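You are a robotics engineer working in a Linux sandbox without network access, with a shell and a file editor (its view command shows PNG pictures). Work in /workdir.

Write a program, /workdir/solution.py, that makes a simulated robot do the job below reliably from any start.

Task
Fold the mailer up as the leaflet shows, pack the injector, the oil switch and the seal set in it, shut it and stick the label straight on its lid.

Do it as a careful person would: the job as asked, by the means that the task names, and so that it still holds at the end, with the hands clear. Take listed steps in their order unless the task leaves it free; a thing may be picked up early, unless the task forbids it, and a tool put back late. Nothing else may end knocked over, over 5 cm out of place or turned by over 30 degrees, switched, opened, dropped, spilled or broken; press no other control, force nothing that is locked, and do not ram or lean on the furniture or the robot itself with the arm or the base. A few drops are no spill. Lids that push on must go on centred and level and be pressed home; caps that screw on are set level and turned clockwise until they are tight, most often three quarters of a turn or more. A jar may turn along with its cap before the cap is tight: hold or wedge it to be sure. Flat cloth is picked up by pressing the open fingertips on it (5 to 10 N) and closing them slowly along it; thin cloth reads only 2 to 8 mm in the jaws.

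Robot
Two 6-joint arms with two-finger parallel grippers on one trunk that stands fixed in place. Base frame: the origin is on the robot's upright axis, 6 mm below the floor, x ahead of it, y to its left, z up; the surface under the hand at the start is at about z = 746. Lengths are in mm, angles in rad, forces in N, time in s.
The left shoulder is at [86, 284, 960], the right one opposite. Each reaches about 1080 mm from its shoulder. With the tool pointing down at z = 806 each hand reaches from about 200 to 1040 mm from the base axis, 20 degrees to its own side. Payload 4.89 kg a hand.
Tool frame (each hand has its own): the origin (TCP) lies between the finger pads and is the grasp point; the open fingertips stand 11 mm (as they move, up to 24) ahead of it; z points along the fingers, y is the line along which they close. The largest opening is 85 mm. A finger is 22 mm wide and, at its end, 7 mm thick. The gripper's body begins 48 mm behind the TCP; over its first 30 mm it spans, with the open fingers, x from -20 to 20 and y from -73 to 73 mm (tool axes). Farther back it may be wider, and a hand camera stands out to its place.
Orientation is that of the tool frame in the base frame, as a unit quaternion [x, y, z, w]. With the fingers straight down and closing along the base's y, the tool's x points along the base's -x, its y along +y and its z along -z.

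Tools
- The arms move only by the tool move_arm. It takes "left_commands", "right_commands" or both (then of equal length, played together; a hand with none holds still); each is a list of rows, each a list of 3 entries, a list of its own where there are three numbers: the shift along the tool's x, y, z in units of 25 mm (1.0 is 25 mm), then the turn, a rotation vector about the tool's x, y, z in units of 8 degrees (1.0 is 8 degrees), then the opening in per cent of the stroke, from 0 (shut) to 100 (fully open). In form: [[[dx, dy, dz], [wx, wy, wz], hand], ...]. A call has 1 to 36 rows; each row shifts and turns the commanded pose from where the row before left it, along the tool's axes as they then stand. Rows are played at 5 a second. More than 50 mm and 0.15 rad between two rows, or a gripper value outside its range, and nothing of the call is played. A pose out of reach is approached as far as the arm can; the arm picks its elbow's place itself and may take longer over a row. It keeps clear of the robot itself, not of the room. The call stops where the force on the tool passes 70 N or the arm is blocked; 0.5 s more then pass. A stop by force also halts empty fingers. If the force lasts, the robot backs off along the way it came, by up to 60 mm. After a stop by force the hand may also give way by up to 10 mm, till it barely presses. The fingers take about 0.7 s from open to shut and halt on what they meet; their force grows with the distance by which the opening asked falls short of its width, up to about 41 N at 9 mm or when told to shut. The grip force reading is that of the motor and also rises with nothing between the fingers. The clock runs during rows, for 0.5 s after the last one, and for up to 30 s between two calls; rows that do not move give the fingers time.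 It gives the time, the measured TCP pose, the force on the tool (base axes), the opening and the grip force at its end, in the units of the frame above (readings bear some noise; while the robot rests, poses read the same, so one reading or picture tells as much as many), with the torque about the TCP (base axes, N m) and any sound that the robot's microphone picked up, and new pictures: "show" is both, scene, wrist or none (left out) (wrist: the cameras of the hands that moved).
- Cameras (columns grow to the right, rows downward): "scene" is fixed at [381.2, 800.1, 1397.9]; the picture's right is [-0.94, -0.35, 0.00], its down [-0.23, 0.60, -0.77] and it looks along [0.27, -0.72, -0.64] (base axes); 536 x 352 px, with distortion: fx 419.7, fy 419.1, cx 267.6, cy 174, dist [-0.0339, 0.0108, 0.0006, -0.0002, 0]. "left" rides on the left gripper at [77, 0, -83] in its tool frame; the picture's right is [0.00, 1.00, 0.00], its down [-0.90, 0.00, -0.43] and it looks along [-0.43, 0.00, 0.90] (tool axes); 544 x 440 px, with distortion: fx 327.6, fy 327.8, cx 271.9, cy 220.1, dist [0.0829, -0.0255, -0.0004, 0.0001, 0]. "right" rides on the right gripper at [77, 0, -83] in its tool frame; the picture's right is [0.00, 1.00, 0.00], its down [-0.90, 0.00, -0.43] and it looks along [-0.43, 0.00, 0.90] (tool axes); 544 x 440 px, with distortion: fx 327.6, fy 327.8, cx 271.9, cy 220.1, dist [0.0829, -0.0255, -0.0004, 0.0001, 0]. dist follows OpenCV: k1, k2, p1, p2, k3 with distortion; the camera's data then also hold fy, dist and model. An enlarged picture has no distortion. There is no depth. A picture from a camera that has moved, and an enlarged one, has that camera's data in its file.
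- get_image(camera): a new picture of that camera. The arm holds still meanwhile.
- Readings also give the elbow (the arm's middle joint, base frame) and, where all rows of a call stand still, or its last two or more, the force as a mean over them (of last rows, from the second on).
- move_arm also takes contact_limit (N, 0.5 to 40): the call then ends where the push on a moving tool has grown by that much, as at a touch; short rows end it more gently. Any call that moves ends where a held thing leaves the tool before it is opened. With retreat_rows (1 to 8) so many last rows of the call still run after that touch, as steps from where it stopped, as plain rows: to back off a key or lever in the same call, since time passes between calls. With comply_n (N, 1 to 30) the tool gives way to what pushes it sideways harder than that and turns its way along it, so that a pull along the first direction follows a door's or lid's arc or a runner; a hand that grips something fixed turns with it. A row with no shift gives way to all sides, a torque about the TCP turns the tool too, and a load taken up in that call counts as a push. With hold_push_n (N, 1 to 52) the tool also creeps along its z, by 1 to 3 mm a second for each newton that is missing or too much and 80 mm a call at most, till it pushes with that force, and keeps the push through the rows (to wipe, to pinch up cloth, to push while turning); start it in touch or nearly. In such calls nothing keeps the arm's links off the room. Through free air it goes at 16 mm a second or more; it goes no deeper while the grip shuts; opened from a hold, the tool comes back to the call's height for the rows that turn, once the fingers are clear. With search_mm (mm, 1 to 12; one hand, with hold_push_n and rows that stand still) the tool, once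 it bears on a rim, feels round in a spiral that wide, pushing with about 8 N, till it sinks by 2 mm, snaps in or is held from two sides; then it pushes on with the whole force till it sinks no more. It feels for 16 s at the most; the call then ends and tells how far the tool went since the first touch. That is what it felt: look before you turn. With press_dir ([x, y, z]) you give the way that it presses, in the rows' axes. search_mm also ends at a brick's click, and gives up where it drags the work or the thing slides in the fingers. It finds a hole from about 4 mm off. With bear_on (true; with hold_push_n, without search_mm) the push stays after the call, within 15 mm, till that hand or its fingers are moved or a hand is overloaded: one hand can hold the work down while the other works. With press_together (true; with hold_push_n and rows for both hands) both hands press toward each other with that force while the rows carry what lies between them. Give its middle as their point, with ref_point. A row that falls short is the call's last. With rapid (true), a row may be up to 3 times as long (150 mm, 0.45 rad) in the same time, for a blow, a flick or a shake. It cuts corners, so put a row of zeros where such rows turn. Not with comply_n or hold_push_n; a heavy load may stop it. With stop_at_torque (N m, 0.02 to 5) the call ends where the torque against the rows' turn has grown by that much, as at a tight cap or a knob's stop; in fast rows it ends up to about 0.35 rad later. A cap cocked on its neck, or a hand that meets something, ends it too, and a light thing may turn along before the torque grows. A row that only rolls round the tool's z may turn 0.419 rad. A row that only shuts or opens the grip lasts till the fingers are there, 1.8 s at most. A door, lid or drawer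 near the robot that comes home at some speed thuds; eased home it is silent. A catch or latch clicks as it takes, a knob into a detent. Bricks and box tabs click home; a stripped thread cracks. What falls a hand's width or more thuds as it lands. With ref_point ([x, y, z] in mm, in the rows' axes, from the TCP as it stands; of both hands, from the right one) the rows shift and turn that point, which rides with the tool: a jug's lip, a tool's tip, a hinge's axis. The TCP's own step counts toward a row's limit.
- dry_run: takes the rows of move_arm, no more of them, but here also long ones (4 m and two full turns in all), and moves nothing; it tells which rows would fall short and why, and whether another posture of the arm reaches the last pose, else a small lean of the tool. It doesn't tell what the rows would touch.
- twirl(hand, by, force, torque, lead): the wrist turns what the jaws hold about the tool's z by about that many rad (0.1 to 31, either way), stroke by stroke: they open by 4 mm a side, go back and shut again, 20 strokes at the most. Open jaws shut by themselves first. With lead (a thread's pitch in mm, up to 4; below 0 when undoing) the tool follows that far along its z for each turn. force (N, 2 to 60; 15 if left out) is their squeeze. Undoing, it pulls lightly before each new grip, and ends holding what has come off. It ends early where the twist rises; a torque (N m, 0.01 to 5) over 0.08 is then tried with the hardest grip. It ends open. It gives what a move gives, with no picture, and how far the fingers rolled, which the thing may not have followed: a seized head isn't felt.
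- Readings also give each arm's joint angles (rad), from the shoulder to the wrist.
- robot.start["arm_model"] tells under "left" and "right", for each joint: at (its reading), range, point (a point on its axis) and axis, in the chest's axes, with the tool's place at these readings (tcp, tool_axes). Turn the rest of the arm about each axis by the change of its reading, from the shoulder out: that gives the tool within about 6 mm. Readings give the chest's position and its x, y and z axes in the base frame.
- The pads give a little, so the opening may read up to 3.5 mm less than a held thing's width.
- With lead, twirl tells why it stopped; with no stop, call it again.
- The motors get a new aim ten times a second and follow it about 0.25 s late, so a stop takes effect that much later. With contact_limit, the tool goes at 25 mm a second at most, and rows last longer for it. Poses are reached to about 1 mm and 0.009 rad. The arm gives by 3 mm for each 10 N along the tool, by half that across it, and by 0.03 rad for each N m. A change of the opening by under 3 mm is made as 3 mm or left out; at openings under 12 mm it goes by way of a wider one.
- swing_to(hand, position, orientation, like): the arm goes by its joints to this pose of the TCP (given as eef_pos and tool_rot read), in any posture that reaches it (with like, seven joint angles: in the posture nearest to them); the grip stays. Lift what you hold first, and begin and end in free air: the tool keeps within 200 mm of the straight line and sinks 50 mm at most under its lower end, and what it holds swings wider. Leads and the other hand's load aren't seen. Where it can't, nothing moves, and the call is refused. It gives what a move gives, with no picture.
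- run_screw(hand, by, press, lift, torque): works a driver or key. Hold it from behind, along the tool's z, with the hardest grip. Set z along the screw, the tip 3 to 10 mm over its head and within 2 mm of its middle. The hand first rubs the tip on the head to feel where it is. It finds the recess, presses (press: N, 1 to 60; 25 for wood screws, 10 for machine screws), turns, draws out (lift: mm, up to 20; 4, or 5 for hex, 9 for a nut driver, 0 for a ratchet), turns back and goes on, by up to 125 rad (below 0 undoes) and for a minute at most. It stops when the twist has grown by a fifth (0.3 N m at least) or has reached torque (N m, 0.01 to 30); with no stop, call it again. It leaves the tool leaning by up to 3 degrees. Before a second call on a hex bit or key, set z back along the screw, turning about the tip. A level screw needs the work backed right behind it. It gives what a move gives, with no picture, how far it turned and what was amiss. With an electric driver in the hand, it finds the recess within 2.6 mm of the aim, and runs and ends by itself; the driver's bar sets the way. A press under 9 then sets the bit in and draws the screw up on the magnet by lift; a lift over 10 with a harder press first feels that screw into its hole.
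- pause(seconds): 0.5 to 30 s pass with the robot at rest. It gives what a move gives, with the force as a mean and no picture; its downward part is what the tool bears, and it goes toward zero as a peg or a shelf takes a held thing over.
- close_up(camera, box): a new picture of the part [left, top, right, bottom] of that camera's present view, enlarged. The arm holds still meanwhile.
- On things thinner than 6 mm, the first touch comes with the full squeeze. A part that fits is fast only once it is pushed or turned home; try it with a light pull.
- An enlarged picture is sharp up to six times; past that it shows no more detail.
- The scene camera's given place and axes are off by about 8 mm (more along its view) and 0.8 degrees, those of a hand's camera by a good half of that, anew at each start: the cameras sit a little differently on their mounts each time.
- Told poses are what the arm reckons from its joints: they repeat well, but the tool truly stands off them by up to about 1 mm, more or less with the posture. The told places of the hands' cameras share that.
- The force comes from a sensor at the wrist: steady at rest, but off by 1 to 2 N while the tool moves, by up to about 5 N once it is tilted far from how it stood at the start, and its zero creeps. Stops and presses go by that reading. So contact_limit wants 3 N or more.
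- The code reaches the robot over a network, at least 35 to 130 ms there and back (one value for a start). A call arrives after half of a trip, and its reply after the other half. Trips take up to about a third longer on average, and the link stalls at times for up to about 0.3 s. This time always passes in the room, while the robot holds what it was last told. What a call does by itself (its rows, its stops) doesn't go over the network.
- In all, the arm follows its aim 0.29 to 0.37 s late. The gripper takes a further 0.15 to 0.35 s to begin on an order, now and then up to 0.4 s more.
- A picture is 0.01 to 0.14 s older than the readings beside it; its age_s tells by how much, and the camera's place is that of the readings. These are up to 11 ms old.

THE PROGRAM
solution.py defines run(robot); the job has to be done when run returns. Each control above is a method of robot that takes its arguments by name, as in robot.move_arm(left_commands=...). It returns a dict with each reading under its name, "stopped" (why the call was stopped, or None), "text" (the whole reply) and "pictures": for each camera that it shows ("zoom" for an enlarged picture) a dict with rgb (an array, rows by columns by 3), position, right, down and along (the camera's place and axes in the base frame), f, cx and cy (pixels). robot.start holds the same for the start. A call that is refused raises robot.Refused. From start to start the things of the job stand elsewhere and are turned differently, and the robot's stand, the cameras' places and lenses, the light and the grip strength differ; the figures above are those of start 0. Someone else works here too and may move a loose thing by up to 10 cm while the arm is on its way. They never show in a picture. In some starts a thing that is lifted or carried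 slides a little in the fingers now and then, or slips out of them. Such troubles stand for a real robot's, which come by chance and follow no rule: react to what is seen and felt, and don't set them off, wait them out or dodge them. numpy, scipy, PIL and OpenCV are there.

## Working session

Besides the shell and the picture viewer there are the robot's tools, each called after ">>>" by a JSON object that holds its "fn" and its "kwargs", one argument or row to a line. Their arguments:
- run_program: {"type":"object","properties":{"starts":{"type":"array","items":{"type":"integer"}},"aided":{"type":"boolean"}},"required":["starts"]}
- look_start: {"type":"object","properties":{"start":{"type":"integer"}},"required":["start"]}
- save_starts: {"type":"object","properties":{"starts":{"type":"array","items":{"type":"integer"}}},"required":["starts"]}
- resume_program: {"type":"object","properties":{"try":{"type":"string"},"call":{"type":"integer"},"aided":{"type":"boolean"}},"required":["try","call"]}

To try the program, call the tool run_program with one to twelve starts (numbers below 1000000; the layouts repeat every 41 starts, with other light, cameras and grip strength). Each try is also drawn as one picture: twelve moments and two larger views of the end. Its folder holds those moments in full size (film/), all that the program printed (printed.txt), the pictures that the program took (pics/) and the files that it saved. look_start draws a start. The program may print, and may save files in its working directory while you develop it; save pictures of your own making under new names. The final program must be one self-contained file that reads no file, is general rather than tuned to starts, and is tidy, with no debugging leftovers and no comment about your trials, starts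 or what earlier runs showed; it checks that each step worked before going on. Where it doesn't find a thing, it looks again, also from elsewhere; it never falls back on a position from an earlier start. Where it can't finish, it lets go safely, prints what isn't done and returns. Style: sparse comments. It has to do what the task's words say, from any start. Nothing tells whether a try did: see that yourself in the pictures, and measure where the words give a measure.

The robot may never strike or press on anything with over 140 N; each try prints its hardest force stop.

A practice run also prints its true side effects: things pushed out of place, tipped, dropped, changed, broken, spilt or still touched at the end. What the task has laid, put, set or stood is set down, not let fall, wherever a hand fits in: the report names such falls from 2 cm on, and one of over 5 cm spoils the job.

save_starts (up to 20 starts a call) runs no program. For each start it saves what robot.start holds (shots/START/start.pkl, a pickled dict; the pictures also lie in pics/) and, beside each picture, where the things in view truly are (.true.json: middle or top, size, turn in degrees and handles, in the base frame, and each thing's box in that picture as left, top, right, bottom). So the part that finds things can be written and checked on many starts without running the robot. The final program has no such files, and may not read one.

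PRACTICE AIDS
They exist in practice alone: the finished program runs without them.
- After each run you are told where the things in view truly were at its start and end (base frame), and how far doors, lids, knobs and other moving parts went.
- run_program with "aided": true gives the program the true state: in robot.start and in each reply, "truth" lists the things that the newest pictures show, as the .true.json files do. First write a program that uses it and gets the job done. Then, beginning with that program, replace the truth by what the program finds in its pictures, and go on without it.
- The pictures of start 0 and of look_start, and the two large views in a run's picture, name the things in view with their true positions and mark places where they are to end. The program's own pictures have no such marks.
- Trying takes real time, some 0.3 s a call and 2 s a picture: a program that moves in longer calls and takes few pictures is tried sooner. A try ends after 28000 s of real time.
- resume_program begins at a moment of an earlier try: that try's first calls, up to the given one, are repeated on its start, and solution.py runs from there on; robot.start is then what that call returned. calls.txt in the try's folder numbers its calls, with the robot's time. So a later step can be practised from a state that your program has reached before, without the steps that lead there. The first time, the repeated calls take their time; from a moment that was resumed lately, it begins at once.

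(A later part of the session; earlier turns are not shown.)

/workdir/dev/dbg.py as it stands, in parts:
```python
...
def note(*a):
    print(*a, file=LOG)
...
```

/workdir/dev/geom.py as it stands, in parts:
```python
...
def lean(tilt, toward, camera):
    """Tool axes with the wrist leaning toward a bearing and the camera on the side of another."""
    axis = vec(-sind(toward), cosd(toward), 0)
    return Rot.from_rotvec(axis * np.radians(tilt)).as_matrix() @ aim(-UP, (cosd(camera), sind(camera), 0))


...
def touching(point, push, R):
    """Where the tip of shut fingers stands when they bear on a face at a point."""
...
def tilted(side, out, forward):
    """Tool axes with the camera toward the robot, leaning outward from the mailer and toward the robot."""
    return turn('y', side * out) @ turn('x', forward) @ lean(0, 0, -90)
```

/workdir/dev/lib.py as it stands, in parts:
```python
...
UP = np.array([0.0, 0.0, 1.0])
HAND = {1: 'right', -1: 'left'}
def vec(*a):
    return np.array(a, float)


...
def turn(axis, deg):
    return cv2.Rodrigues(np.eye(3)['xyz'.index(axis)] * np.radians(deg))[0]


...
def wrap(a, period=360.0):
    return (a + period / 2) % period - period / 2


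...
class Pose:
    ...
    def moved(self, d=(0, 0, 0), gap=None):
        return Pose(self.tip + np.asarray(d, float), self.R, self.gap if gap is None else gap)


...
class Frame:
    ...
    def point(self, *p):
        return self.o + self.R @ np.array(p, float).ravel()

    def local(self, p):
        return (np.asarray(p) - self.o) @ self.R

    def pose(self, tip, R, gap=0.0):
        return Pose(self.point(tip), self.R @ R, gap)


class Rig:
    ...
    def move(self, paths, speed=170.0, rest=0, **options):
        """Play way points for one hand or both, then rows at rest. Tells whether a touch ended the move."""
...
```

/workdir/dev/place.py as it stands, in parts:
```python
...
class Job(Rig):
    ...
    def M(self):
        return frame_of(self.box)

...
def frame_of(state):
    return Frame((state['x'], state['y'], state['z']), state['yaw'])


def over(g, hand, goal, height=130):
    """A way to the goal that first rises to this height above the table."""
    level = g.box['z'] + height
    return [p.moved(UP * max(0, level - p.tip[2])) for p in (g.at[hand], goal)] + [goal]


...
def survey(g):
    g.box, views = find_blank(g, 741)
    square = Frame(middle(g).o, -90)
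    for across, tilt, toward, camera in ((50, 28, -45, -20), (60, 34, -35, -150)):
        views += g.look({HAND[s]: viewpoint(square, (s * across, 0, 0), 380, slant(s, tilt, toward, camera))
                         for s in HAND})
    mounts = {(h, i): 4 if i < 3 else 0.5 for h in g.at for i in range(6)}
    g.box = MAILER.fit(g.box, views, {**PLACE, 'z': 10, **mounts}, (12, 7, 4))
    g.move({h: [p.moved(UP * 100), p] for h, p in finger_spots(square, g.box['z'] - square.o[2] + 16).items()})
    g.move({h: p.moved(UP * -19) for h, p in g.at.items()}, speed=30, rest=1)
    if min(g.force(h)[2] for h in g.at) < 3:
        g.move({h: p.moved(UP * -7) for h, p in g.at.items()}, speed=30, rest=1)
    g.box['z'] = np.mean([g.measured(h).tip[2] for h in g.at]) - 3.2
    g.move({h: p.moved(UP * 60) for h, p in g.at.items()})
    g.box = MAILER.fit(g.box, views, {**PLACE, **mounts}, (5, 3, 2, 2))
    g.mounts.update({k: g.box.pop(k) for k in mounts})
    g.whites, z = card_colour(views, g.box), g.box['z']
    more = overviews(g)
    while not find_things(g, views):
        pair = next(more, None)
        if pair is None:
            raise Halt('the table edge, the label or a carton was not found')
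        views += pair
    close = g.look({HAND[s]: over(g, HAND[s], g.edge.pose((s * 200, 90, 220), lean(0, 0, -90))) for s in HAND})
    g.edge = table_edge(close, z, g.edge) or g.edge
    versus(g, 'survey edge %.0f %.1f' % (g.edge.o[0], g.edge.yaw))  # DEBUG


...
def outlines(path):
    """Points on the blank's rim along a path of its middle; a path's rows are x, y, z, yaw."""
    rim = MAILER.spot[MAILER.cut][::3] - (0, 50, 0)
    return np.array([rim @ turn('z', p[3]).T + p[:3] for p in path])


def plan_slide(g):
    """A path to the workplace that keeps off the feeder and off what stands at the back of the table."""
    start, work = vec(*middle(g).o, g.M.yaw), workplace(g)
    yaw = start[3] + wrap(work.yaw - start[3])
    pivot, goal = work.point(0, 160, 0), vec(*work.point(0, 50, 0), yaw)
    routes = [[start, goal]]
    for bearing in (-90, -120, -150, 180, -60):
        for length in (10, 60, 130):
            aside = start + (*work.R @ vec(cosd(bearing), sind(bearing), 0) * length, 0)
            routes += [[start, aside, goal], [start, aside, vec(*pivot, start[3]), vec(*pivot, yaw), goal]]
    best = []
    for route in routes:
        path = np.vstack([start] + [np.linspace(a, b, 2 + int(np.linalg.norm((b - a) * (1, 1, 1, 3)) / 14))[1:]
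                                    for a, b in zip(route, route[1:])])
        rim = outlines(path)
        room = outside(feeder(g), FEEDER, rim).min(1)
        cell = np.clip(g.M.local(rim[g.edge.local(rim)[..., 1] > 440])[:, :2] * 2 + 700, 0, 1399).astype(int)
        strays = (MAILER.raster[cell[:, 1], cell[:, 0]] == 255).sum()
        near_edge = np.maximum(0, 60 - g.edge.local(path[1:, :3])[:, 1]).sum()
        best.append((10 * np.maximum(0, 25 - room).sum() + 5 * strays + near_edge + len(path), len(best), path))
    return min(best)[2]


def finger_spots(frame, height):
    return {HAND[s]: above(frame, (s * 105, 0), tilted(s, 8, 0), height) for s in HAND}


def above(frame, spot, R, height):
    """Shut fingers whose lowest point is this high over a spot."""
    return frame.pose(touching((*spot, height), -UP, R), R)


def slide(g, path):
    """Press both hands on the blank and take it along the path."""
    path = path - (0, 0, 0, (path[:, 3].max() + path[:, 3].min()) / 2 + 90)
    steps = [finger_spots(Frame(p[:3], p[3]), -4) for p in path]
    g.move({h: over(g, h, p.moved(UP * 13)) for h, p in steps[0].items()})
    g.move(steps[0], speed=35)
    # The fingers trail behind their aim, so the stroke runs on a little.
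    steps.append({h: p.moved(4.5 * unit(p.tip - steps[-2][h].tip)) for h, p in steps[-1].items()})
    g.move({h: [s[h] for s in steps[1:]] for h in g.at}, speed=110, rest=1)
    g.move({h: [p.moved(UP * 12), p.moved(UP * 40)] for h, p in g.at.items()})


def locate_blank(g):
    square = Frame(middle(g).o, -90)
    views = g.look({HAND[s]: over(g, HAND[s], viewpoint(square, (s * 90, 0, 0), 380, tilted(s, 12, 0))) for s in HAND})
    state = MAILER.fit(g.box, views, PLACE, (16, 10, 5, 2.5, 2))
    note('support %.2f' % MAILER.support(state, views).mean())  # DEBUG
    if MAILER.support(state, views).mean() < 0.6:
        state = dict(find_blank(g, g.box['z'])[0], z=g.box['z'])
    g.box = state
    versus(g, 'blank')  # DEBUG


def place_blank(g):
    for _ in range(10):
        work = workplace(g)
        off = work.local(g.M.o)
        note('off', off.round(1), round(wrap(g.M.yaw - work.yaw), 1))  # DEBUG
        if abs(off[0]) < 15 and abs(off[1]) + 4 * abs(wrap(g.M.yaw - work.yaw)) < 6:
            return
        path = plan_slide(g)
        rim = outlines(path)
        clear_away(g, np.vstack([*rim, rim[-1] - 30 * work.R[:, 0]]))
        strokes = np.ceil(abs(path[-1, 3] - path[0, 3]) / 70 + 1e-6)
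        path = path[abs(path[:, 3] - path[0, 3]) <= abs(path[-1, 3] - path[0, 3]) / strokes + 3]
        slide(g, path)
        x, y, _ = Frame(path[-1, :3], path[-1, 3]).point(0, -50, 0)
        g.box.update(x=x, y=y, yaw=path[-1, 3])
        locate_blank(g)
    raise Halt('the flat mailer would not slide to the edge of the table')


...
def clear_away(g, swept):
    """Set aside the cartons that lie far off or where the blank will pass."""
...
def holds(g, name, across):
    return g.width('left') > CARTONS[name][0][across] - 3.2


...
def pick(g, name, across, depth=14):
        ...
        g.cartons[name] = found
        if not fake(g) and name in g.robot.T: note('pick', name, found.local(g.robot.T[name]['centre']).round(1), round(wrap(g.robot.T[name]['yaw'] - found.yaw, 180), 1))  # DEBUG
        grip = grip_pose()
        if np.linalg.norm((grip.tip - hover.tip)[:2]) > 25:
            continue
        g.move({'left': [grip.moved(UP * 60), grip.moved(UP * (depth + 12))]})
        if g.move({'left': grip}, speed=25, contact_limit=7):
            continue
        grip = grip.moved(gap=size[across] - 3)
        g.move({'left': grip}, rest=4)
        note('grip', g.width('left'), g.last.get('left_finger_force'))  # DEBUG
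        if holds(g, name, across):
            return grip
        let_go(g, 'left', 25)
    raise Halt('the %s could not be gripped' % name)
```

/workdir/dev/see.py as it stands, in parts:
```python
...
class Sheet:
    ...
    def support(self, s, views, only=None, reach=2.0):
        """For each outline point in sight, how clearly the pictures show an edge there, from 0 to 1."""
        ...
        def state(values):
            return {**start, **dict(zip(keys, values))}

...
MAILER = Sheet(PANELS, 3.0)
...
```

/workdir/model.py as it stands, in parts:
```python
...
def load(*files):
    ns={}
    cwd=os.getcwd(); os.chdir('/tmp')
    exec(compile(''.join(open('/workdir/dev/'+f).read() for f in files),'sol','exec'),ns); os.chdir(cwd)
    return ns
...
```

```bash
cd /workdir && cat off.py stubs.py model.py lg.py hm.sh zm.sh vt.py; ls runs | tail -12; ls runs/028_start3 runs/027_start0
```

```text
"""off.py FIRST LAST layouts... : kinematic check of the stages with perfect perception"""
import sys,os,pickle,model,numpy as np
from multiprocessing import Pool
FILES=[f+'.py' for f in 'lib geom see place fold pack shut label main dbg exp'.split() if os.path.exists(f'/workdir/dev/{f}.py')]
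L=pickle.load(open('/workdir/layouts.pkl','rb'))
L[90]={**L[16],'edge':(400,-97)};L[91]={**L[16],'edge':(400,-83)};L[92]={**L[21],'edge':(600,-97)}
def one(n):
    ns=model.load(*FILES);l=L[n];Frame=ns['Frame'];z=l['z']
    f=model.Fake(ns,pickle.load(open(f'/workdir/shots/{n if n<90 else 16}/start.pkl','rb')),verbose=False);g=f.rig=ns['Job'](f)
    exec(open('/workdir/stubs.py').read(),ns)
    g.box=dict(zip(('x','y','yaw'),l['mailer']),z=z);g.label=dict(zip(('x','y','yaw'),l['label']),z=z+75);g.edge=f.edge=Frame((l['edge'][0],0,z),l['edge'][1])
    g.cartons={k:Frame((*l[k][:2],z),l[k][2]) for k in ns['CARTONS']};ns['G']=g
    F=ns['feeder'](g);P=np.mgrid[-60:61:10,-59:60:9.8,5:76:10].reshape(3,-1).T;P=P[(abs(P[:,0])>55)|(abs(P[:,1])>55)|(P[:,2]>70)]
    f.extra={'feeder':P@F.R.T+F.o,'label':np.mgrid[-55:56:10,-82:-59:7,75:76].reshape(3,-1).T@F.R.T+F.o}
    names=[s.__name__ for _,s in ns['STEPS']];t0=0
    try:
        for i,(_,s) in enumerate(ns['STEPS'][:names.index(sys.argv[2])+1]):
            f.quiet=i<names.index(sys.argv[1])
            s(g)
            if f.quiet:t0=f.t
    except ns['Halt'] as e: print(n,'HALT',e)
    return n,f.issues,f.t-t0
if __name__=='__main__':
    R=Pool(2).map(one,[int(a) for a in sys.argv[3:]] or list(L))
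    model.summary([(n,type('F',(),{'issues':i})) for n,i,t in R],40);print('time',[round(t) for _,_,t in R])
def _look(self,paths=None,hands=None):
    if paths: self.move(paths,speed=200,rest=2)
    return []
Job.look=_look
Sheet.fit=lambda s,start,views,free,*a,**k:{**{k:0.0 for k in free},**start}
Sheet.support=lambda s,*a,**k:np.ones(300)
def find_blank(g,z):
    o=overviews(g);next(o);next(o);return g.box,[]
def card_colour(*a): return None
def find_things(*a): return True
def table_edge(*a): return None
def find_carton(v,w,name,*a): return G.cartons[name]
def holds(*a,**k): return True
_survey=survey
def survey(g):
    z=g.box['z'];_survey(g);g.box['z']=z
STEPS[0]=('',survey)
"""Offline kinematics and clearance checks."""
import pickle,os,sys,re
import numpy as np,cv2
from scipy.spatial.transform import Rotation as Rot
def load(*files):
    ns={}
    cwd=os.getcwd(); os.chdir('/tmp')
    exec(compile(''.join(open('/workdir/dev/'+f).read() for f in files),'sol','exec'),ns); os.chdir(cwd)
    return ns
START=pickle.load(open('/workdir/shots/0/start.pkl','rb'))
IDX=[0,1,3,4,5,6]
def rod(a,t):
    K=np.array([[0,-a[2],a[1]],[a[2],0,-a[0]],[-a[1],a[0],0]]);return np.eye(3)+np.sin(t)*K+(1-np.cos(t))*K@K
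class Arm:
    def __init__(s,h):
        m=START['arm_model'][h]; s.q0=np.array(m['at'])[IDX]; s.rng=np.array(m['range'])[IDX]
        s.P=np.array(m['point'])[IDX]+[0,0,960]; s.A=np.array(m['axis'])[IDX]; s.A/=np.linalg.norm(s.A,axis=1)[:,None]
        s.tcp=np.array(m['tcp'])+[0,0,960]; s.R=np.array(m['tool_axes']).T; s.q=s.q0.copy(); s.rng[2,1]=np.radians(159)
    def fk(s,q):
        R=np.eye(3);t=np.zeros(3);P=[];A=[]
        for p,a,d in zip(s.P,s.A,q-s.q0):
            P.append(R@p+t);A.append(R@a);r=rod(a,d);t=t+R@(p-r@p);R=R@r
        return R@s.tcp+t,R@s.R,np.array(P),np.array(A)
    def ik(s,p,R):
        q=s.q.copy()
        for i in range(30):
            t,r,P,A=s.fk(q);e=np.r_[(p-t)/300,Rot.from_matrix(R@r.T).as_rotvec()]
            if np.abs(e).max()<1e-4:break
            J=np.vstack([np.cross(A,t-P).T/300,A.T]);d=np.linalg.solve(J.T@J+1e-4*np.eye(6),J.T@e)
            q=np.clip(q+d/max(1,np.abs(d).max()/.3),s.rng[:,0],s.rng[:,1])
        s.q=q;return np.abs(e).max()*300
    def capsules(s):
        t,r,P,A=s.fk(s.q);z=r[:,2]
        lat=P[4]-P[3];lat/=np.linalg.norm(lat);wc=t-z*242;ax=wc-P[4];ax/=np.linalg.norm(ax)
        return {'upper':(P[1],P[2]+lat*131,58),'fore':(P[2],P[3],42),'w1':(P[3]-lat*15,P[4],42),'w2':(P[4]-ax*15,wc,42),'w3':(wc-z*15,t-z*141,40)}
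def tipl(g): return np.sqrt(57.5**2-(g/2-5.5)**2)-33
def box(P,lo,hi):
    lo,hi=np.array(lo),np.array(hi);d=np.abs(P-(lo+hi)/2)-(hi-lo)/2
    return np.linalg.norm(np.maximum(d,0),axis=1)+np.minimum(d.max(1),0)
def seg(P,a,b):
    a,b=np.array(a,float),np.array(b,float);t=np.clip((P-a)@(b-a)/((b-a)@(b-a)),0,1);return np.linalg.norm(P-a-t[:,None]*(b-a),axis=1)
def ext(d2,d1): return np.hypot(np.maximum(d2,0),np.maximum(d1,0))+np.minimum(np.maximum(d1,d2),0)
def grip_sdf(P,gap):
    Q=P.copy();Q[:,1]=np.abs(Q[:,1]);h=gap/2;z=tipl(gap);X=np.abs(P[:,0])
    return {'pad':ext(box(Q[:,[0,2]],(-6,z-33),(6,z-5))-5,np.abs(Q[:,1]-h-3.65)-3.65),'backing':box(Q,(-7,h+7,z-40),(7,h+14,z-7.5)),
     'knuckle':ext(seg(Q[:,1:],(h+8,z-45),(h+27,z-52))-6.5,X-13.5),
     'link':np.minimum(ext(seg(Q[:,1:],(h+8,z-50),(13,-78))-6.5,X-19.5),ext(seg(Q[:,1:],(h+27,z-52),(59+3*gap/85,-72-22*gap/85))-6.5,X-16)),
     'palm':np.minimum(box(Q,(-21,-44,-105),(21,44,-70)),box(Q,(-21,-20,-70),(21,20,-49))),
     'body':ext(np.hypot(P[:,0],P[:,1])-38,np.abs(P[:,2]+150)-47),
     'cam':box(Q,(62,-21,-125),(102,21,-86)),'sbox':box(Q,(-58,-16,-130),(-34,16,-88))}
_c={}
def grip_cloud(gap):
    k=int(round(gap/5))*5
    if k not in _c:
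        G=np.mgrid[-60:106:5,-80:81:5,-200:26:5].reshape(3,-1).T.astype(float)
        d=np.min(list(grip_sdf(G,k).values()),0);_c[k]=G[(d<0.5)&(d>-4.5)][::2]
    return _c[k]
def panel_clouds(ns):
    out={}
    for n,(_,_,_,poly) in ns['PANELS'].items():
        p=np.array(poly,'f4');pts=[a+(b-a)*t for a,b in zip(p,np.roll(p,-1,0)) for t in np.arange(0,1,3/max(3,np.linalg.norm(b-a)))]
        pts+=[(x,y) for x in np.arange(p[:,0].min(),p[:,0].max(),7) for y in np.arange(p[:,1].min(),p[:,1].max(),7) if cv2.pointPolygonTest(p,(float(x),float(y)),False)>0]
        out[n]=np.c_[np.array(pts),np.full(len(pts),1.5)]
    return out
class Fake:
    """Plays rows kinematically and reports reach, arm-arm, table and mailer clearances."""
    class Refused(Exception): pass
    def __init__(s,ns,start=START,near=4,verbose=True):
        s.ns=ns;s.start=start;s.arm={h:Arm(h) for h in ('left','right')};s.t=0;s.near=near;s.verbose=verbose
        s.p={h:np.array(start[h+'_eef_pos']) for h in s.arm};s.R={h:Rot.from_quat(start[h+'_tool_rot']).as_matrix() for h in s.arm};s.g={h:85. for h in s.arm}
        s.clouds=panel_clouds(ns);s.rig=None;s.extra={};s.issues=[]
        for h in s.arm:s.arm[h].ik(s.p[h],s.R[h])
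    def reply(s):
        r={'stopped':None,'text':'time_s','time_s':s.t}
        for h in s.arm: r.update({h+'_eef_pos':s.p[h].tolist(),h+'_tool_rot':Rot.from_matrix(s.R[h]).as_quat().tolist(),h+'_ft_force':[0,0,10],h+'_grip_width':s.g[h],h+'_joint angles':np.insert(s.arm[h].q,2,0).tolist()})
        return r
    def get_image(s,**k): return {}
    close_up=get_image
    def pause(s,**k): return s.reply()
    def move_arm(s,left_commands=None,right_commands=None,**k):
        cmd={h:c for h,c in (('left',left_commands),('right',right_commands)) if c};W={}
        def low(key,d,lim):
            if d<lim and d<W.get(key,(1e9,))[0]:W[key]=(d,i)
        M=s.rig.M;ang={k:v for k,v in s.rig.box.items() if k in s.clouds}
        cl=dict(s.extra);old=getattr(s,'old',ang);s.old=dict(ang)
        N=len(next(iter(cmd.values())))
        NM=max([i+1 for c in cmd.values() for i,r in enumerate(c) if np.abs(r[0]).max()>1e-9]+[1])
        for i in range(min(N,NM+1)):
            if not s.quiet and (i==0 or old!=ang):
                tt=min(1,(i+1)/NM);an={n:old.get(n,0)*(1-tt)+tt*ang.get(n,0) for n in s.clouds}
                for n,c in s.clouds.items():
                    R,t=s.ns['panel_frame'](n,an);cl[n]=(c@R.T+t)@M.R.T+M.o
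            for h,c in cmd.items():
                d,w,g=c[i];d=np.array(d)*25;w=np.radians(np.array(w)*8)
                assert np.linalg.norm(d)<=50 and np.linalg.norm(w)<=.15,(d,w)
                s.p[h]=s.p[h]+s.R[h]@d;s.R[h]=s.R[h]@Rot.from_rotvec(w).as_matrix();s.g[h]=g*.85
                a=s.arm[h];e=a.ik(s.p[h],s.R[h]);low(h[0]+' REACH',-e,-1)
                if s.quiet: continue
                mg=np.minimum(a.q-a.rng[:,0],a.rng[:,1]-a.q);low(h[0]+' JOINT%d'%mg.argmin(),np.degrees(mg.min()),4)
                P=a.fk(a.q)[2];low(h[0]+' SHOULDER',min(min(seg(np.linspace(p,q,6),P[0]-[0,0,160],P[0]).min(),seg(np.linspace(p,q,6),P[0],P[1]).min())-r for k,(p,q,r) in a.capsules().items() if k[0]=='w')-125,8)
                low(h[0]+' SING',np.degrees(abs(np.arcsin(np.sin(a.q[4])))),15)
                for n,c in cl.items():
                    L=(c-s.p[h])@s.R[h];L=L[(np.abs(L[:,:2]).max(1)<115)&(L[:,2]<35)&(L[:,2]>-210)]
                    if len(L):
                        D={k:v.min()-1.5 for k,v in grip_sdf(L,s.g[h]).items()}
                        nm=n if isinstance(n,str) else n[0]+'+-'[n[1]<0]
                        low(h[0]+' tip/'+nm,min(D.pop('pad'),D.pop('backing')),s.near or 10)
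                        k2=min(D,key=D.get);low(h[0]+' '+k2.upper()+'/'+nm,D[k2],s.near or 10)
                allc=np.vstack(list(cl.values()))[::3]
                for k2,(p,q,r) in a.capsules().items(): low(h[0]+' '+k2.upper()+'/things',seg(allc,p,q).min()-r,10)
                if M is not None:
                    G=grip_cloud(s.g[h]);G=G[G[:,2]<-15]@s.R[h].T+s.p[h];G=G[s.edge.local(G)[:,1]>0]
                    if len(G):low(h[0]+' TABLE',G[:,2].min()-M.o[2],8)
                for k2,(p,q,r) in a.capsules().items():
                    pts=np.linspace(p,q,8)
                    if k2!='upper': low(h[0]+' %s/TRUNK'%k2,min(box(pts,(-130,-520,700),(150,520,800)).min(),seg(pts,(0,0,700),(0,0,1600)).min()-30)-r-35,10)
            if s.quiet: continue
            C={h:s.arm[h].capsules() for h in s.arm}
            for h,o in (('left','right'),('right','left')):
                G=grip_cloud(s.g[h])@s.R[h].T+s.p[h]
                for k2,(p,q,r) in C[o].items():
                    low('ARMS',seg(G,p,q).min()-r,25)
                    for k3,(p3,q3,r3) in C[h].items(): low('ARMS',seg(np.linspace(p3,q3,12),p,q).min()-r-r3,25)
            if np.linalg.norm(s.p['left']-s.p['right'])<330: low('HANDS',np.min(list(grip_sdf((G-s.p['left'])@s.R['left'],s.g['left']).values())),20)
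        s.t+=N/5+.6
        f=sys._getframe(1);where=[]
        while f and len(where)<2:
            if f.f_code.co_filename=='sol' and f.f_code.co_name not in('move','look'):where.append('%s:%d'%(f.f_code.co_name,f.f_lineno-f.f_code.co_firstlineno))
            f=f.f_back
        if not os.environ.get('TIP'): W={k:v for k,v in W.items() if ' tip/' not in k}
        if W and not s.quiet:
            s.issues.append((where,W))
            if s.verbose:print('<'.join(where),'(%d)'%N,'; '.join('%s %.0f@%d'%(k,*v) for k,v in W.items()))
        return s.reply()
def summary(fakes,top=25):
    A={}
    for tag,f in fakes:
        for where,W in f.issues:
            for k,v in W.items():
                a=A.setdefault('<'.join(where),{}).setdefault(k,[1e9,None,set()]);a[2].add(tag)
                if v[0]<a[0]:a[0],a[1]=v[0],tag
    for w,D in list(A.items())[:top]: print((w+' '+'; '.join('%s %.0f x%d@%s'%(k,a[0],len(a[2]),a[1]) for k,a in D.items()))[:230])
def things(s):
    import json
    return {t['name']:t for c in ('scene','left','right') for t in json.load(open(f'/workdir/shots/{s}/pics/000_{c}.true.json'))['things']}
def feasible(a,pose):
    e=a.ik(pose.tcp,pose.R);P=a.fk(a.q)[2];C=a.capsules()
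    if e>1: return False
    for k,(p,q,r) in C.items():
        pts=np.linspace(p,q,8)
        if k[0]=='w' and min(seg(pts,P[0]-[0,0,160],P[0]).min(),seg(pts,P[0],P[1]).min())-r<125: return False
        if k!='upper' and box(pts,(-130,-520,700),(150,520,800)).min()-r<35: return False
    return True
"""lg.py regex [runprefix]: grep the logs of the newest run"""
import sys,glob,re,os
os.chdir('/workdir');p=sys.argv[2] if len(sys.argv)>2 else sorted(glob.glob('runs/*'))[-1][5:8]
for d in sorted(glob.glob(f'runs/{p}*'),key=lambda d:int(d.split('start')[1])):
    print('==',d[5:]);t=open(d+'/log.txt').read()
    for l in t.split('CRASH')[0].splitlines():
        if re.search(sys.argv[1]+'|HALT',l):print(l[:190])
    if 'CRASH' in t:print(t[t.index('CRASH'):][:1500])
#!/bin/bash
cd /workdir; python3 mont.py /tmp/a.png ${1:-4} ${2:-0.6} 0 $(ls $(ls -d runs/* | tail -1)/pics/*.png | tail -${3:-12})
#!/bin/bash
cd /workdir; python3 mont.py /tmp/a.png ${1:-4} ${2:-0.75} 0 $(ls $(ls -d runs/* | tail -1)/pics/*zoom.png | tail -${3:-12})
"""Offline vision helpers."""
import pickle,glob,time,sys,cv2,numpy as np,model
from mont import mont
np.set_printoptions(precision=2,suppress=True,linewidth=170)
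def views_of(ns,d,mounts):
    V=[];T={};raw=pickle.load(open(d,'rb'))
    def pose(c):
        A=np.column_stack([c[k] for k in ('right','down','along')]);R=A@np.array([[0,1,0],[-.903,0,-.43],[-.43,0,.903]])
        return ns['Pose'](np.array(c['position'])-R@ns['LENS']+R[:,2]*24.2,R,0)
    for i,(h,c,t) in enumerate(raw):
        V.append(ns['View'](h,c,mounts,{h:pose(c),raw[i^1][0]:pose(raw[i^1][1])}));T.update({x['name']:x for x in t})
    return V,T
def draw(sheet,s,v,k=2):
    im=cv2.resize(v.rgb[...,::-1],None,fx=k,fy=k,interpolation=2)
    for p in sheet.edges(s,v)[2]: cv2.circle(im,tuple(np.round(((p+.5)*k-.5)*8).astype(int).tolist()),8,(0,255,0),-1,16,3)
    return im
020_start7
020_start8
021_start0
022_start0
023_start0
024_start0
025_start0
026_start0
027_start0
028_start18
028_start23
028_start3
runs/027_start0:
calls.txt
film
film.png
log.txt
pics
printed.txt
solution.py

runs/028_start3:
calls.txt
film
film.png
log.txt
pics
printed.txt
s_next.txt
s_place_blank.txt
s_survey.txt
solution.py
v003.pkl
v006.pkl
v009.pkl
v012.pkl
v018.pkl
v020.pkl
v034.pkl
v041.pkl
```

View /workdir/start0/pics/000_scene.png

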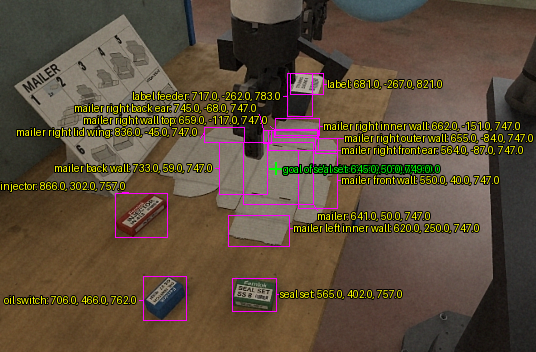

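View /workdir/runs/027_start0/film.png

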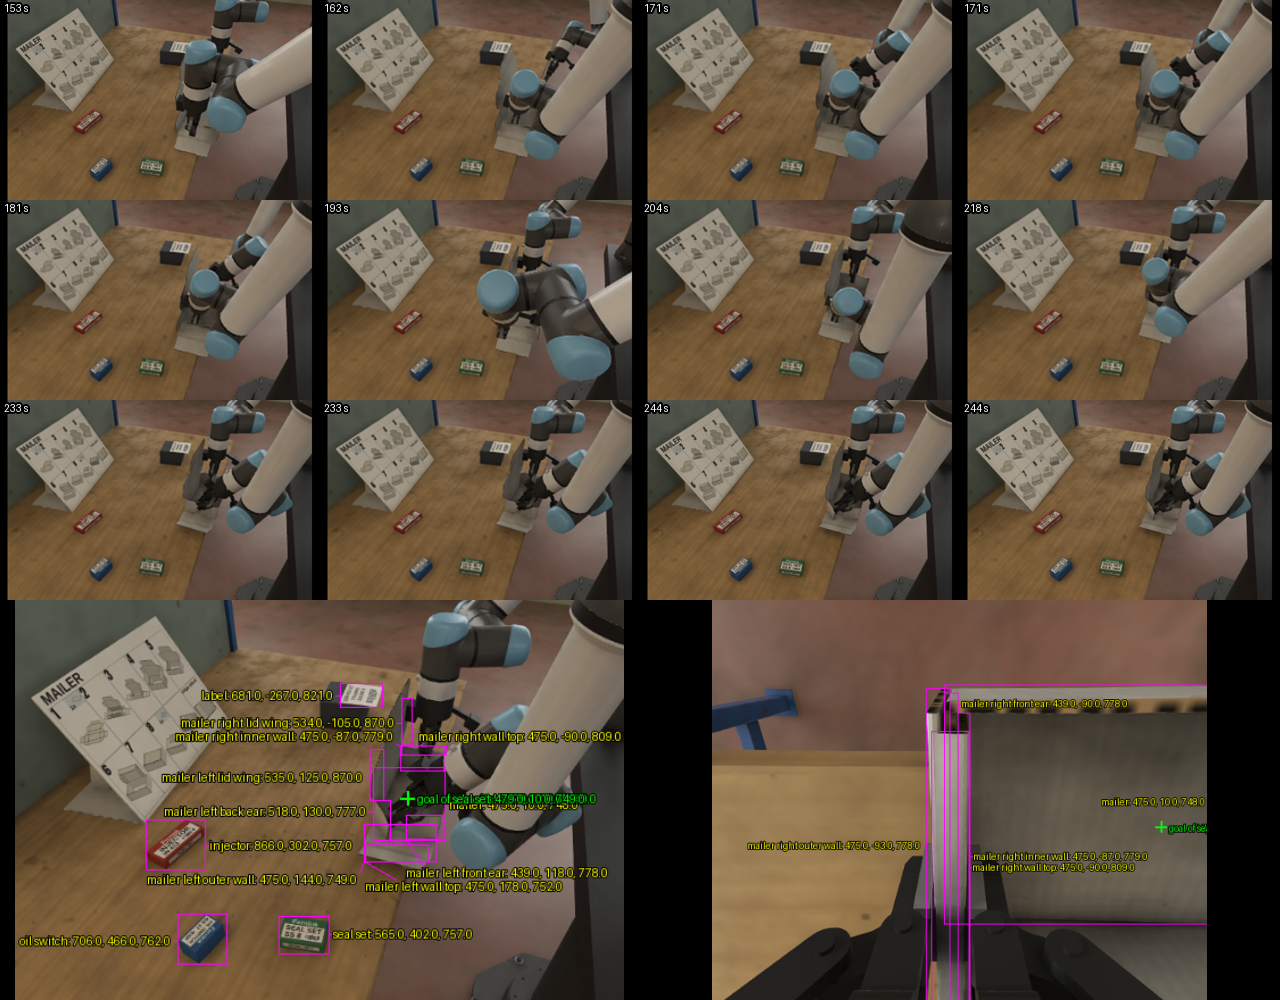

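```bash
cd /workdir && cut -c1-200 runs/027_start0/log.txt | tail -40; python3 -c "
import json
for t in json.load(open('shots/0/pics/000_scene.true.json'))['things']: print({k:v for k,v in t.items() if k!='box'})" | cut -c1-260
```

```text
t=208.9 | l -181.7,42.9,93.9 e 0.2,-0.3,-0.4 0.0d F 0.5,2.1,-1.8 g 0.0
t=211.2 | l -126.9,-87.4,18.3 e -1.0,-0.2,-0.3 0.5d F 0.9,1.8,-1.0 g 0.0
t=218.1 | l -79.1,-25.0,14.8 e -0.6,-0.3,-0.5 0.3d F 0.4,0.9,-1.4 g 0.0
TRUTH ear held [474.0, 10.0, 748.0] -90.0 0 Lback ear=78 Lfront ear=133 Rback ear=90 Rfront ear=90 Rinner=93 Router=90 Rtop=88
t=220.2 | l -130.9,-39.2,13.2 e -0.1,-0.1,-0.4 0.4d F 0.3,1.2,-0.2 g 0.0
t=221.5 | l -168.9,-38.8,78.2 e -0.6,0.5,-0.3 0.3d F 0.7,2.0,-1.4 g 0.0
TRUTH ear [475.0, 10.0, 748.0] -90.0 0 Lfront ear=76 Rback ear=90 Rfront ear=90 Rinner=93 Router=90 Rtop=88
t=223.8 | l -250.6,-54.5,-22.5 e -0.6,0.5,-0.5 0.5d F 1.4,2.1,-1.8 g 0.0
t=224.9 | l -233.9,-52.2,-21.4 e -1.9,-0.2,0.6 0.4d F -3.8,-2.8,0.4 g 0.0
t=229.2 | l -107.2,-14.6,110.4 e -0.6,0.4,-0.2 0.2d F 0.3,2.0,0.5 g 0.0
TRUTH raised [475.0, 10.0, 748.0] -90.0 0 back=88 Lback ear=78 Lfront ear=76 Llid wing=-1 Rback ear=90 Rfront ear=90 Rinner=93 Router=90 Rtop=87
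t=233.2 | l -98.7,32.0,39.1 e 0.3,0.0,6.0 0.7d F -0.3,1.9,18.2 g 23.2
TRUTH rolled [480.0, 9.0, 747.0] -93.0 0 Lback ear=95 Lfront ear=76 Llid wing=-1 Louter=5 Ltop=27 Rback ear=90 Rfront ear=90 Rinner=93 Router=90 Rtop=87
t=235.0 | l -99.7,31.6,37.7 e 0.3,-0.4,7.7 0.8d F 0.0,0.0,22.5 g 23.2
TRUTH light [480.0, 9.0, 748.0] -93.0 0 Lback ear=91 Lfront ear=76 Llid wing=-1 Louter=5 Ltop=27 Rback ear=90 Rfront ear=90 Rinner=93 Router=90 Rtop=87
t=237.2 | l -100.1,33.5,12.4 e -0.1,1.5,5.4 0.7d F -0.6,6.5,15.6 g 34.7
TRUTH press [475.0, 10.0, 748.0] -90.0 0 Lback ear=96 Lfront ear=76 Linner=-1 Louter=5 Ltop=27 Rback ear=90 Rfront ear=90 Rinner=93 Rlid wing=-1 Router=90 Rtop=87
t=238.7 | l -100.0,33.7,8.7 e 0.0,1.7,6.7 0.9d F 0.3,4.8,18.6 g 35.2
TRUTH press [475.0, 9.0, 747.0] -90.0 0 Lback ear=96 Lfront ear=74 Linner=-1 Louter=5 Ltop=27 Rback ear=90 Rfront ear=90 Rinner=93 Rlid wing=-1 Router=90 Rtop=87
t=239.9 | l -99.5,33.7,8.3 e 0.5,1.7,10.3 1.3d F -1.6,5.2,27.5 g 35.2
TRUTH press [475.0, 9.0, 747.0] -90.0 0 Lback ear=96 Lfront ear=74 Linner=-1 Louter=5 Ltop=27 Rback ear=90 Rfront ear=90 Rinner=93 Rlid wing=-1 Router=90 Rtop=87
t=241.1 | l -99.0,33.8,8.1 e 1.0,1.8,14.1 1.7d F -3.2,4.1,38.8 g 35.2
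TRUTH press [475.0, 9.0, 747.0] -90.0 0 Lback ear=96 Lfront ear=74 Linner=-1 Louter=5 Ltop=27 Rback ear=90 Rfront ear=90 Rinner=93 Rlid wing=-1 Router=90 Rtop=87
t=242.8 | l -100.3,31.6,30.0 e -0.3,-0.4,-0.0 0.4d F 0.3,0.8,2.5 g 32.0 stopped in row 4 (left hand): the held thing left the tool; the commanded pose is now the measured one
t=243.9 | l -100.5,32.1,29.1 e -0.5,0.1,-0.9 0.4d F 1.2,1.3,1.4 g 29.2
HALT no click
TRUTH  [475.0, 10.0, 748.0] -90.0 0 {'right wall top': 87.1, 'right inner wall': 93.3, 'right outer wall': 89.6, 'left back ear': 42.9, 'right back ear': 89.6, 'right front ear': 89.5, 'left front ear
{'name': 'mailer', 'centre': [641.0, 50.0, 747.0], 'size': [206.0, 123.0, 3.0], 'yaw': -84.0, 'tilt': 0, 'foot_top_z': [746.0, 749.0]}
{'name': 'injector', 'centre': [866.0, 302.0, 757.0], 'size': [105.0, 46.0, 22.0], 'yaw': -101.0, 'tilt': 0, 'foot_top_z': [746.0, 768.0]}
{'name': 'mailer inside', 'top': [645.0, 50.0, 749.0], 'size': [162.0, 96.0], 'yaw': -84.0}
{'name': 'oil switch', 'centre': [706.0, 466.0, 762.0], 'size': [60.0, 36.0, 32.0], 'yaw': 77.0, 'tilt': 0, 'foot_top_z': [746.0, 778.0]}
{'name': 'seal set', 'centre': [565.0, 402.0, 757.0], 'size': [70.0, 45.0, 22.0], 'yaw': -169.0, 'tilt': 0, 'foot_top_z': [746.0, 768.0]}
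{'name': 'label', 'centre': [681.0, -267.0, 821.0], 'size': [110.0, 92.0, 0.0], 'yaw': -83.0, 'tilt': 0, 'foot_top_z': [820.0, 822.0]}
{'name': 'mailer right inner wall', 'centre': [662.0, -151.0, 747.0], 'handles': [[665.0, -173.0, 747.0]], 'moves': 'turns', 'axis': [-0.99, -0.11, 0.0], 'pivot': [659.0, -121.0, 747.0], 'now': 0.0, 'shut_open': [90.0, 0.0]}
{'name': 'mailer right wall top', 'centre': [659.0, -117.0, 747.0], 'moves': 'turns', 'axis': [-0.99, -0.11, 0.0], 'pivot': [658.0, -114.0, 747.0], 'now': 0.0, 'shut_open': [90.0, 0.0]}
{'name': 'label feeder', 'centre': [717.0, -262.0, 783.0], 'size': [120.0, 118.0, 75.0], 'yaw': -83.0, 'tilt': 0, 'foot_top_z': [746.0, 821.0]}
{'name': 'mailer right outer wall', 'centre': [655.0, -84.0, 747.0], 'moves': 'turns', 'axis': [-0.99, -0.11, 0.0], 'pivot': [652.0, -53.0, 747.0], 'now': 0.0, 'shut_open': [90.0, 0.0]}
{'name': 'mailer right front ear', 'centre': [564.0, -87.0, 747.0], 'handles': [[571.0, -108.0, 747.0]], 'moves': 'turns', 'axis': [-0.99, -0.11, 0.0], 'pivot': [559.0, -60.0, 747.0], 'now': -0.0, 'shut_open': [90.0, 0.0]}
{'name': 'mailer right back ear', 'centre': [745.0, -68.0, 747.0], 'handles': [[743.0, -90.0, 747.0]], 'moves': 'turns', 'axis': [-0.99, -0.11, 0.0], 'pivot': [744.0, -40.0, 747.0], 'now': 0.0, 'shut_open': [90.0, 0.0]}
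{'name': 'mailer front wall', 'centre': [550.0, 40.0, 747.0], 'moves': 'turns', 'axis': [-0.11, 0.99, 0.0], 'pivot': [580.0, 43.0, 747.0], 'now': 0.0, 'shut_open': [90.0, 0.0]}
{'name': 'mailer right lid wing', 'centre': [836.0, -45.0, 747.0], 'handles': [[851.0, -65.0, 747.0]], 'moves': 'turns', 'axis': [-0.99, -0.11, 0.0], 'pivot': [831.0, -23.0, 747.0], 'now': 0.0, 'shut_open': [90.0, 0.0]}
{'name': 'mailer back wall', 'centre': [733.0, 59.0, 747.0], 'moves': 'turns', 'axis': [0.11, -0.99, 0.0], 'pivot': [702.0, 56.0, 747.0], 'now': -0.0, 'shut_open': [90.0, 0.0]}
{'name': 'mailer left inner wall', 'centre': [620.0, 250.0, 747.0], 'handles': [[617.0, 272.0, 747.0]], 'moves': 'turns', 'axis': [0.99, 0.11, 0.0], 'pivot': [623.0, 220.0, 747.0], 'now': 0.0, 'shut_open': [90.0, 0.0]}
```

```bash
cd /workdir && sed -n '/^def latch/,$p' runs/027_start0/solution.py | tail -n +19 | head -70; ls old; grep -n "hold(" old/e*.py | tail -12; cut -c1-170 runs/028_start18/log.txt | sed -n '38,75p'
```

```text
def check(g,tag,at=(0,30,70),half=300,cam='scene'):
    if fake(g): return
    r=zoom(g,cam,g.M.point(at),half) if cam=='scene' else g.robot.get_image(camera=cam)
    T={t['name']:t for t in r.get('truth',[])}
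    m=T.get('mailer',{})
    note('TRUTH',tag,m.get('centre'),m.get('yaw'),m.get('tilt'),' '.join('%s=%.0f'%(n[7:].replace('right ','R').replace('left ','L').replace(' wall','').replace('wall ',''),t['now']) for n, t in sorted(T.items()) if 'now' in t and abs(t['now']) > 0.5))
    return T
def sync(g):
    """After a resume: lift both hands a little and take the measured poses as commanded."""
    if fake(g): return
    g.move({h:g.at[h].moved(UP*25) for h in g.at},rest=2)
    for h in g.at: g.at[h]=g.measured(h)
def tell(g,tag,*cams):
    if fake(g): return
    T={t['name']:t for c in cams for t in g.robot.get_image(camera=c).get('truth',[])}
    m=T.get('mailer',{})
    note('TRUTH',tag,m.get('centre'),m.get('yaw'),m.get('tilt'),' '.join('%s=%.0f'%(n[7:].replace('right ','R').replace('left ','L').replace(' wall','').replace('wall ',''),t['now']) for n, t in sorted(T.items()) if 'now' in t and abs(t['now']) > 0.5))
    return T

def main(g):
    g.angles={'front':88,'back':88,('outer',1):90,('top',1):90,('inner',1):90,('front ear',1):90,('back ear',1):90,('back ear',-1):80}
    M=g.M=Frame((475,10,746),-90)
    if fake(g): g.move({'right':M.pose((100,0,28),lean(0,0,-90),9),'left':M.pose((-182,40,70),slant(-1,45,0,-90))}); print('---')
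    g.move({'left':g.at['left'].moved(UP*25)},rest=2); g.at['left']=g.measured('left')
    fold_ear(g,-1,-1,135)
    roll_side(g,-1)
    latch(g,-1)
    tell(g,'end','left','right','scene')
dev2
f1.py
t=55.9 | l 561,139,107 e 1,-1,0 F 0,0,-1 g 49.2
t=60.6 | r -83,106,10 e 0,0,0 F 0,0,0 g 0.0 | l 83,-4,7 e 1,2,-3 F 1,0,0 g 0.0
t=61.7 | r -83,106,3 e 0,0,6 F -1,2,12 g 0.0 | l 83,-4,3 e 1,2,6 F 3,4,15 g 0.0
t=65.6 | r -52,54,3 e -2,0,6 F -6,3,12 g 0.0 | l 125,150,3 e 2,-3,6 F 2,-5,13 g 0.0
t=66.7 | r -51,54,37 e -1,0,0 F -1,0,-1 g 0.0 | l 124,153,35 e 1,1,-2 F 1,0,0 g 0.0
t=69.4 | r -72,177,261 e 0,0,0 F 0,1,0 g 0.0 | l 52,-87,259 e 0,-1,-2 F 0,-1,0 g 0.0
support 0.99
SEE blank err 0.0,-0.1,0.2 0.1d t0 | 
off [  9.7 197.3   0. ] -125.7
t=72.3 | r -8,149,10 e 0,0,0 F -1,0,0 g 0.0 | l 10,-50,8 e 2,-1,-2 F 0,0,0 g 0.0
t=73.4 | r -8,149,3 e 0,0,6 F 1,2,11 g 0.0 | l 10,-50,3 e 2,-1,6 F 5,1,14 g 0.0
t=77.5 | r -29,96,3 e -1,1,6 F -1,7,12 g 0.0 | l 161,29,3 e 0,-4,6 F -2,-7,15 g 0.0
t=78.5 | r -28,95,37 e -1,0,0 F 0,1,-1 g 0.0 | l 163,32,36 e 2,-1,-1 F 0,0,0 g 0.0
t=81.4 | r 58,184,261 e 0,0,0 F 0,1,-1 g 0.0 | l -79,-74,260 e -1,0,-1 F 0,-1,0 g 0.0
support 0.15
t=84.4 | r 247,193,420 e 0,-1,1 F 0,0,-1 g 0.0 | l -8,-283,420 e -2,1,1 F 0,-1,0 g 0.0
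t=86.6 | r 140,249,420 e 0,-1,1 F -1,0,-1 g 0.0 | l -114,-226,420 e -2,1,0 F 0,0,0 g 0.0
SEE blank err -0.2,-0.9,0.2 -0.1d t0 | 
off [-36.2 142.9   0. ] -90.5
t=91.9 | r 37,142,10 e 0,0,0 F 0,0,0 g 0.0 | l -36,-44,8 e 1,-2,-2 F 0,0,0 g 0.0
t=93.0 | r 37,142,3 e 0,0,6 F 2,2,11 g 0.0 | l -35,-44,3 e 1,-2,6 F 5,-2,15 g 0.0
t=96.3 | r 3,131,3 e 0,2,6 F 4,6,11 g 0.0 | l 94,-48,3 e -1,-3,6 F -6,-3,13 g 0.0
t=97.4 | r 3,130,37 e 0,1,0 F 0,1,0 g 0.0 | l 97,-47,36 e 1,-1,-1 F 1,0,0 g 0.0
t=100.0 | r 96,160,262 e 0,1,1 F 1,0,-1 g 0.0 | l -113,-44,260 e -1,0,-1 F 0,-1,0 g 0.0
support 0.14
t=103.0 | r 283,133,420 e 0,0,1 F 0,0,0 g 0.0 | l -103,-243,420 e -1,1,1 F 0,0,0 g 0.0
t=105.2 | r 198,219,421 e 0,0,1 F 0,0,-1 g 0.0 | l -188,-158,419 e -1,1,-1 F 0,0,0 g 0.0
SEE blank err -0.8,-0.4,0.2 -0.2d t0 | 
off [-46.6 110.3   0. ] -70.4
t=110.1 | r 59,130,10 e -1,1,0 F 0,1,0 g 0.0 | l -58,-31,9 e 1,-1,-2 F 0,-1,0 g 0.0
t=111.2 | r 59,130,3 e 0,1,6 F 3,1,11 g 0.0 | l -58,-31,4 e 1,-2,6 F 3,-3,16 g 0.0
t=114.0 | r 34,134,3 e 1,1,6 F 6,3,10 g 0.0 | l 41,-66,3 e -2,-2,6 F -6,-1,14 g 0.0
t=115.1 | r 33,134,38 e 0,0,1 F 0,0,-1 g 0.0 | l 45,-65,36 e 1,-1,-1 F 0,-1,0 g 0.0
t=117.8 | r 114,142,262 e 0,1,1 F 1,0,-1 g 0.0 | l -127,-24,261 e -1,0,0 F 0,-1,0 g 0.0
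support 0.10
t=120.7 | r 294,93,420 e 0,0,1 F 0,0,0 g 0.0 | l -152,-212,420 e -1,1,1 F 0,0,-1 g 0.0
t=123.0 | r 226,192,420 e 0,0,1 F 0,1,-1 g 0.0 | l -220,-112,420 e -1,1,0 F 0,0,0 g 0.0
SEE blank err -0.4,-0.8,0.2 -0.3d t0 | grep: old/e*.py: No such file or directory
```

```bash
cd /workdir && cp dev/place.py old/place_drag.py && python3 - <<'E'
s=open('dev/place.py').read()
a=s.index('def finger_spots');b=s.index('def locate_blank')
s=s[:a]+'''def above(frame, spot, R, height):
    """Shut fingers whose lowest point is this high over a spot."""
    return frame.pose(touching((*spot, height), -UP, R), R)


def in_nooks(place, corner, slack, height):
    """Shut fingers in two opposite nooks between ear and side flap; corner tells the right hand's nook."""
    frame = Frame(place[:3], place[3])
    R = turn('z', -frame.yaw) @ turn('y', np.interp(place[0], (520, 640), (8, 0))) @ frame.R @ lean(0, 0, -90 * corner[0])
    return {HAND[s]: above(frame, s * vec(*corner) * (vec(164.6, 73.1) + slack) - (0, 50), R, height) for s in HAND}


def slide(g, path):
    """Take the blank along the path between both hands, as far as one stroke goes. Gives the place reached."""
    def swing(corner):
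        return abs(wrap(path[:, 3] + np.degrees(np.arctan2(73 * corner[1], 165 * corner[0])) + 90))

    def length(corner):
        return np.cumprod(swing(corner) < 72).sum()

    corner = max(((1, 1), (1, -1), (-1, 1), (-1, -1)), key=lambda c: length(c) - swing(c)[0] / 360)
    path = path[:length(corner)]
    g.move({h: over(g, h, p) for h, p in in_nooks(path[0], corner, 7, 12).items()})
    g.move(in_nooks(path[0], corner, 7, -0.7), speed=35)
    steps = [in_nooks(p, corner, 3, -0.7) for p in path] + [in_nooks(path[-1], corner, 0.8, -0.7)]
    g.move({h: [s[h] for s in steps] for h in g.at}, speed=110, rest=2)
    g.move({h: [p, p.moved(UP * 40)] for h, p in in_nooks(path[-1], corner, 7, 1).items()})
    return path[-1]


'''+s[b:]
s=s.replace("""    g.move({h: [p.moved(UP * 100), p] for h, p in finger_spots(square, g.box['z'] - square.o[2] + 16).items()})
""","""    g.move({HAND[s]: [above(square, (s * 105, 0), tilted(s, 8, 0), g.box['z'] - square.o[2] + z) for z in (116, 16)]
            for s in HAND})
""")
a=s.index("        rim = outlines(path)\n        clear_away");b=s.index("        locate_blank(g)\n    raise")
s=s[:a]+'''        rim = outlines(path)
        fingers = [p.tip for place in path for v in (1, -1) for p in in_nooks(place, (1, v), 16, 0).values()]
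        clear_away(g, np.vstack([*rim, *fingers, rim[-1] - 30 * work.R[:, 0]]))
        reached = slide(g, path)
        x, y, _ = Frame(reached[:3], reached[3]).point(0, -50, 0)
        g.box.update(x=x, y=y, yaw=reached[3])
'''+s[b:]
s=s.replace("4 * abs(wrap(g.M.yaw - work.yaw)) < 6","4 * abs(wrap(g.M.yaw - work.yaw)) < 8")
s=s.replace("size[across] - 3)","size[across] - 5)").replace("[0][across] - 3.2","[0][across] - 3.6")
s=s.replace("note('support %.2f' % MAILER.support(state, views).mean())","note('support %.2f' % MAILER.support(state, views).mean(), 'lag', g.M.local(frame_of(state).o).round(1), round(state['yaw'] - g.M.yaw, 1))")
open('dev/place.py','w').write(s)
E
time python3 off.py place_blank place_blank
```

```text
slide:10<place_blank:11 r REACH -652 x1@5; r JOINT2 0 x1@5; r JOINT1 0 x1@5; r FORE/things 9 x1@5; r JOINT3 0 x1@5; r SHOULDER -32 x1@5; l REACH -676 x2@20; l JOINT2 0 x2@18; l JOINT3 0 x1@20; l SHOULDER -32 x1@20
slide:11<place_blank:11 r REACH -627 x1@5; r JOINT3 0 x1@5; r JOINT2 0 x1@5; r SHOULDER -32 x1@5; l REACH -468 x1@20; l JOINT2 0 x1@20; l W3/things -37 x1@20; l SHOULDER -32 x1@20
slide:13<place_blank:11 r REACH -624 x1@5; r JOINT3 0 x1@5; r JOINT2 0 x1@5; r SHOULDER -32 x1@5; l REACH -573 x1@20; l JOINT2 0 x1@20; l W3/things -37 x1@20; l SHOULDER -32 x1@20
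slide:14<place_blank:11 r REACH -630 x1@5; r JOINT3 0 x1@5; r JOINT2 0 x1@5; r SHOULDER -32 x1@5; l JOINT2 0 x2@6; l REACH -600 x2@20; l W3/things -38 x1@20; l SHOULDER -32 x1@20
locate_blank:2<place_blank:14 r REACH -699 x1@5; r JOINT3 0 x1@5; r SHOULDER -32 x1@5; r JOINT2 0 x1@5; r SING 13 x1@5; l REACH -905 x2@20; l JOINT2 0 x2@6; l W2/things -36 x1@20; l W3/things -37 x1@20; l JOINT1 0 x1@20; l FORE/th
time [12, 42, 43, 24, 29, 56, 43, 31, 42, 11, 25, 43, 29, 42, 56, 43, 44, 26, 58, 11, 56, 39, 12, 41, 27, 43, 59, 60, 38]
real	0m19.644s
user	0m36.960s
sys	0m0.284s
```

```bash
cd /workdir && python3 - <<'E'
import pickle,numpy as np
L=pickle.load(open('layouts.pkl','rb'))
for n in L: print(n,np.round(L[n]['mailer']).astype(int).tolist(),np.round(L[n]['edge']).astype(int).tolist(),np.round(L[n]['label']).astype(int).tolist(),end=' | ' if n%2==0 else '\n')
E
```

```text
0 [641, 50, -84] [433, -90] [681, -267, -83] | 1 [692, -164, -131] [538, -94] [693, -453, -123]
2 [715, 6, -156] [427, -90] [690, -412, -90] | 3 [613, -18, -107] [466, -91] [824, -319, -78]
4 [757, 99, -152] [537, -93] [675, -270, -115] | 5 [795, -22, 174] [479, -94] [664, -491, -59]
6 [741, -132, 31] [554, -86] [916, -393, -67] | 7 [789, 49, 86] [457, -91] [806, -295, -72]
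8 [593, -180, -74] [460, -95] [800, -409, -131] | 9 [652, 2, -66] [518, -85] [946, -324, -107]
10 [668, -44, -104] [443, -85] [666, -387, -115] | 11 [678, -28, -159] [475, -96] [790, -370, -120]
12 [729, -66, -32] [433, -95] [622, -415, -98] | 13 [750, -110, -11] [460, -90] [600, -390, -72]
14 [623, -85, 153] [427, -90] [731, -408, -99] | 15 [732, 9, 35] [494, -83] [692, -314, -115]
16 [742, 115, 124] [409, -94] [541, -235, -119] | 17 [645, 2, -73] [504, -94] [701, -345, -72]
18 [848, -88, 93] [567, -91] [932, -395, -81] | 19 [588, 9, -98] [452, -89] [644, -370, -100]
20 [735, -208, 24] [544, -95] [827, -462, -87] | 21 [715, 86, -105] [591, -84] [801, -289, -69]
22 [738, 9, -105] [554, -85] [852, -276, -121] | 23 [700, -165, -77] [571, -93] [863, -501, -65]
24 [664, -14, -66] [443, -94] [692, -409, -74] | 25 [721, -147, 106] [492, -92] [907, -316, -126]
```

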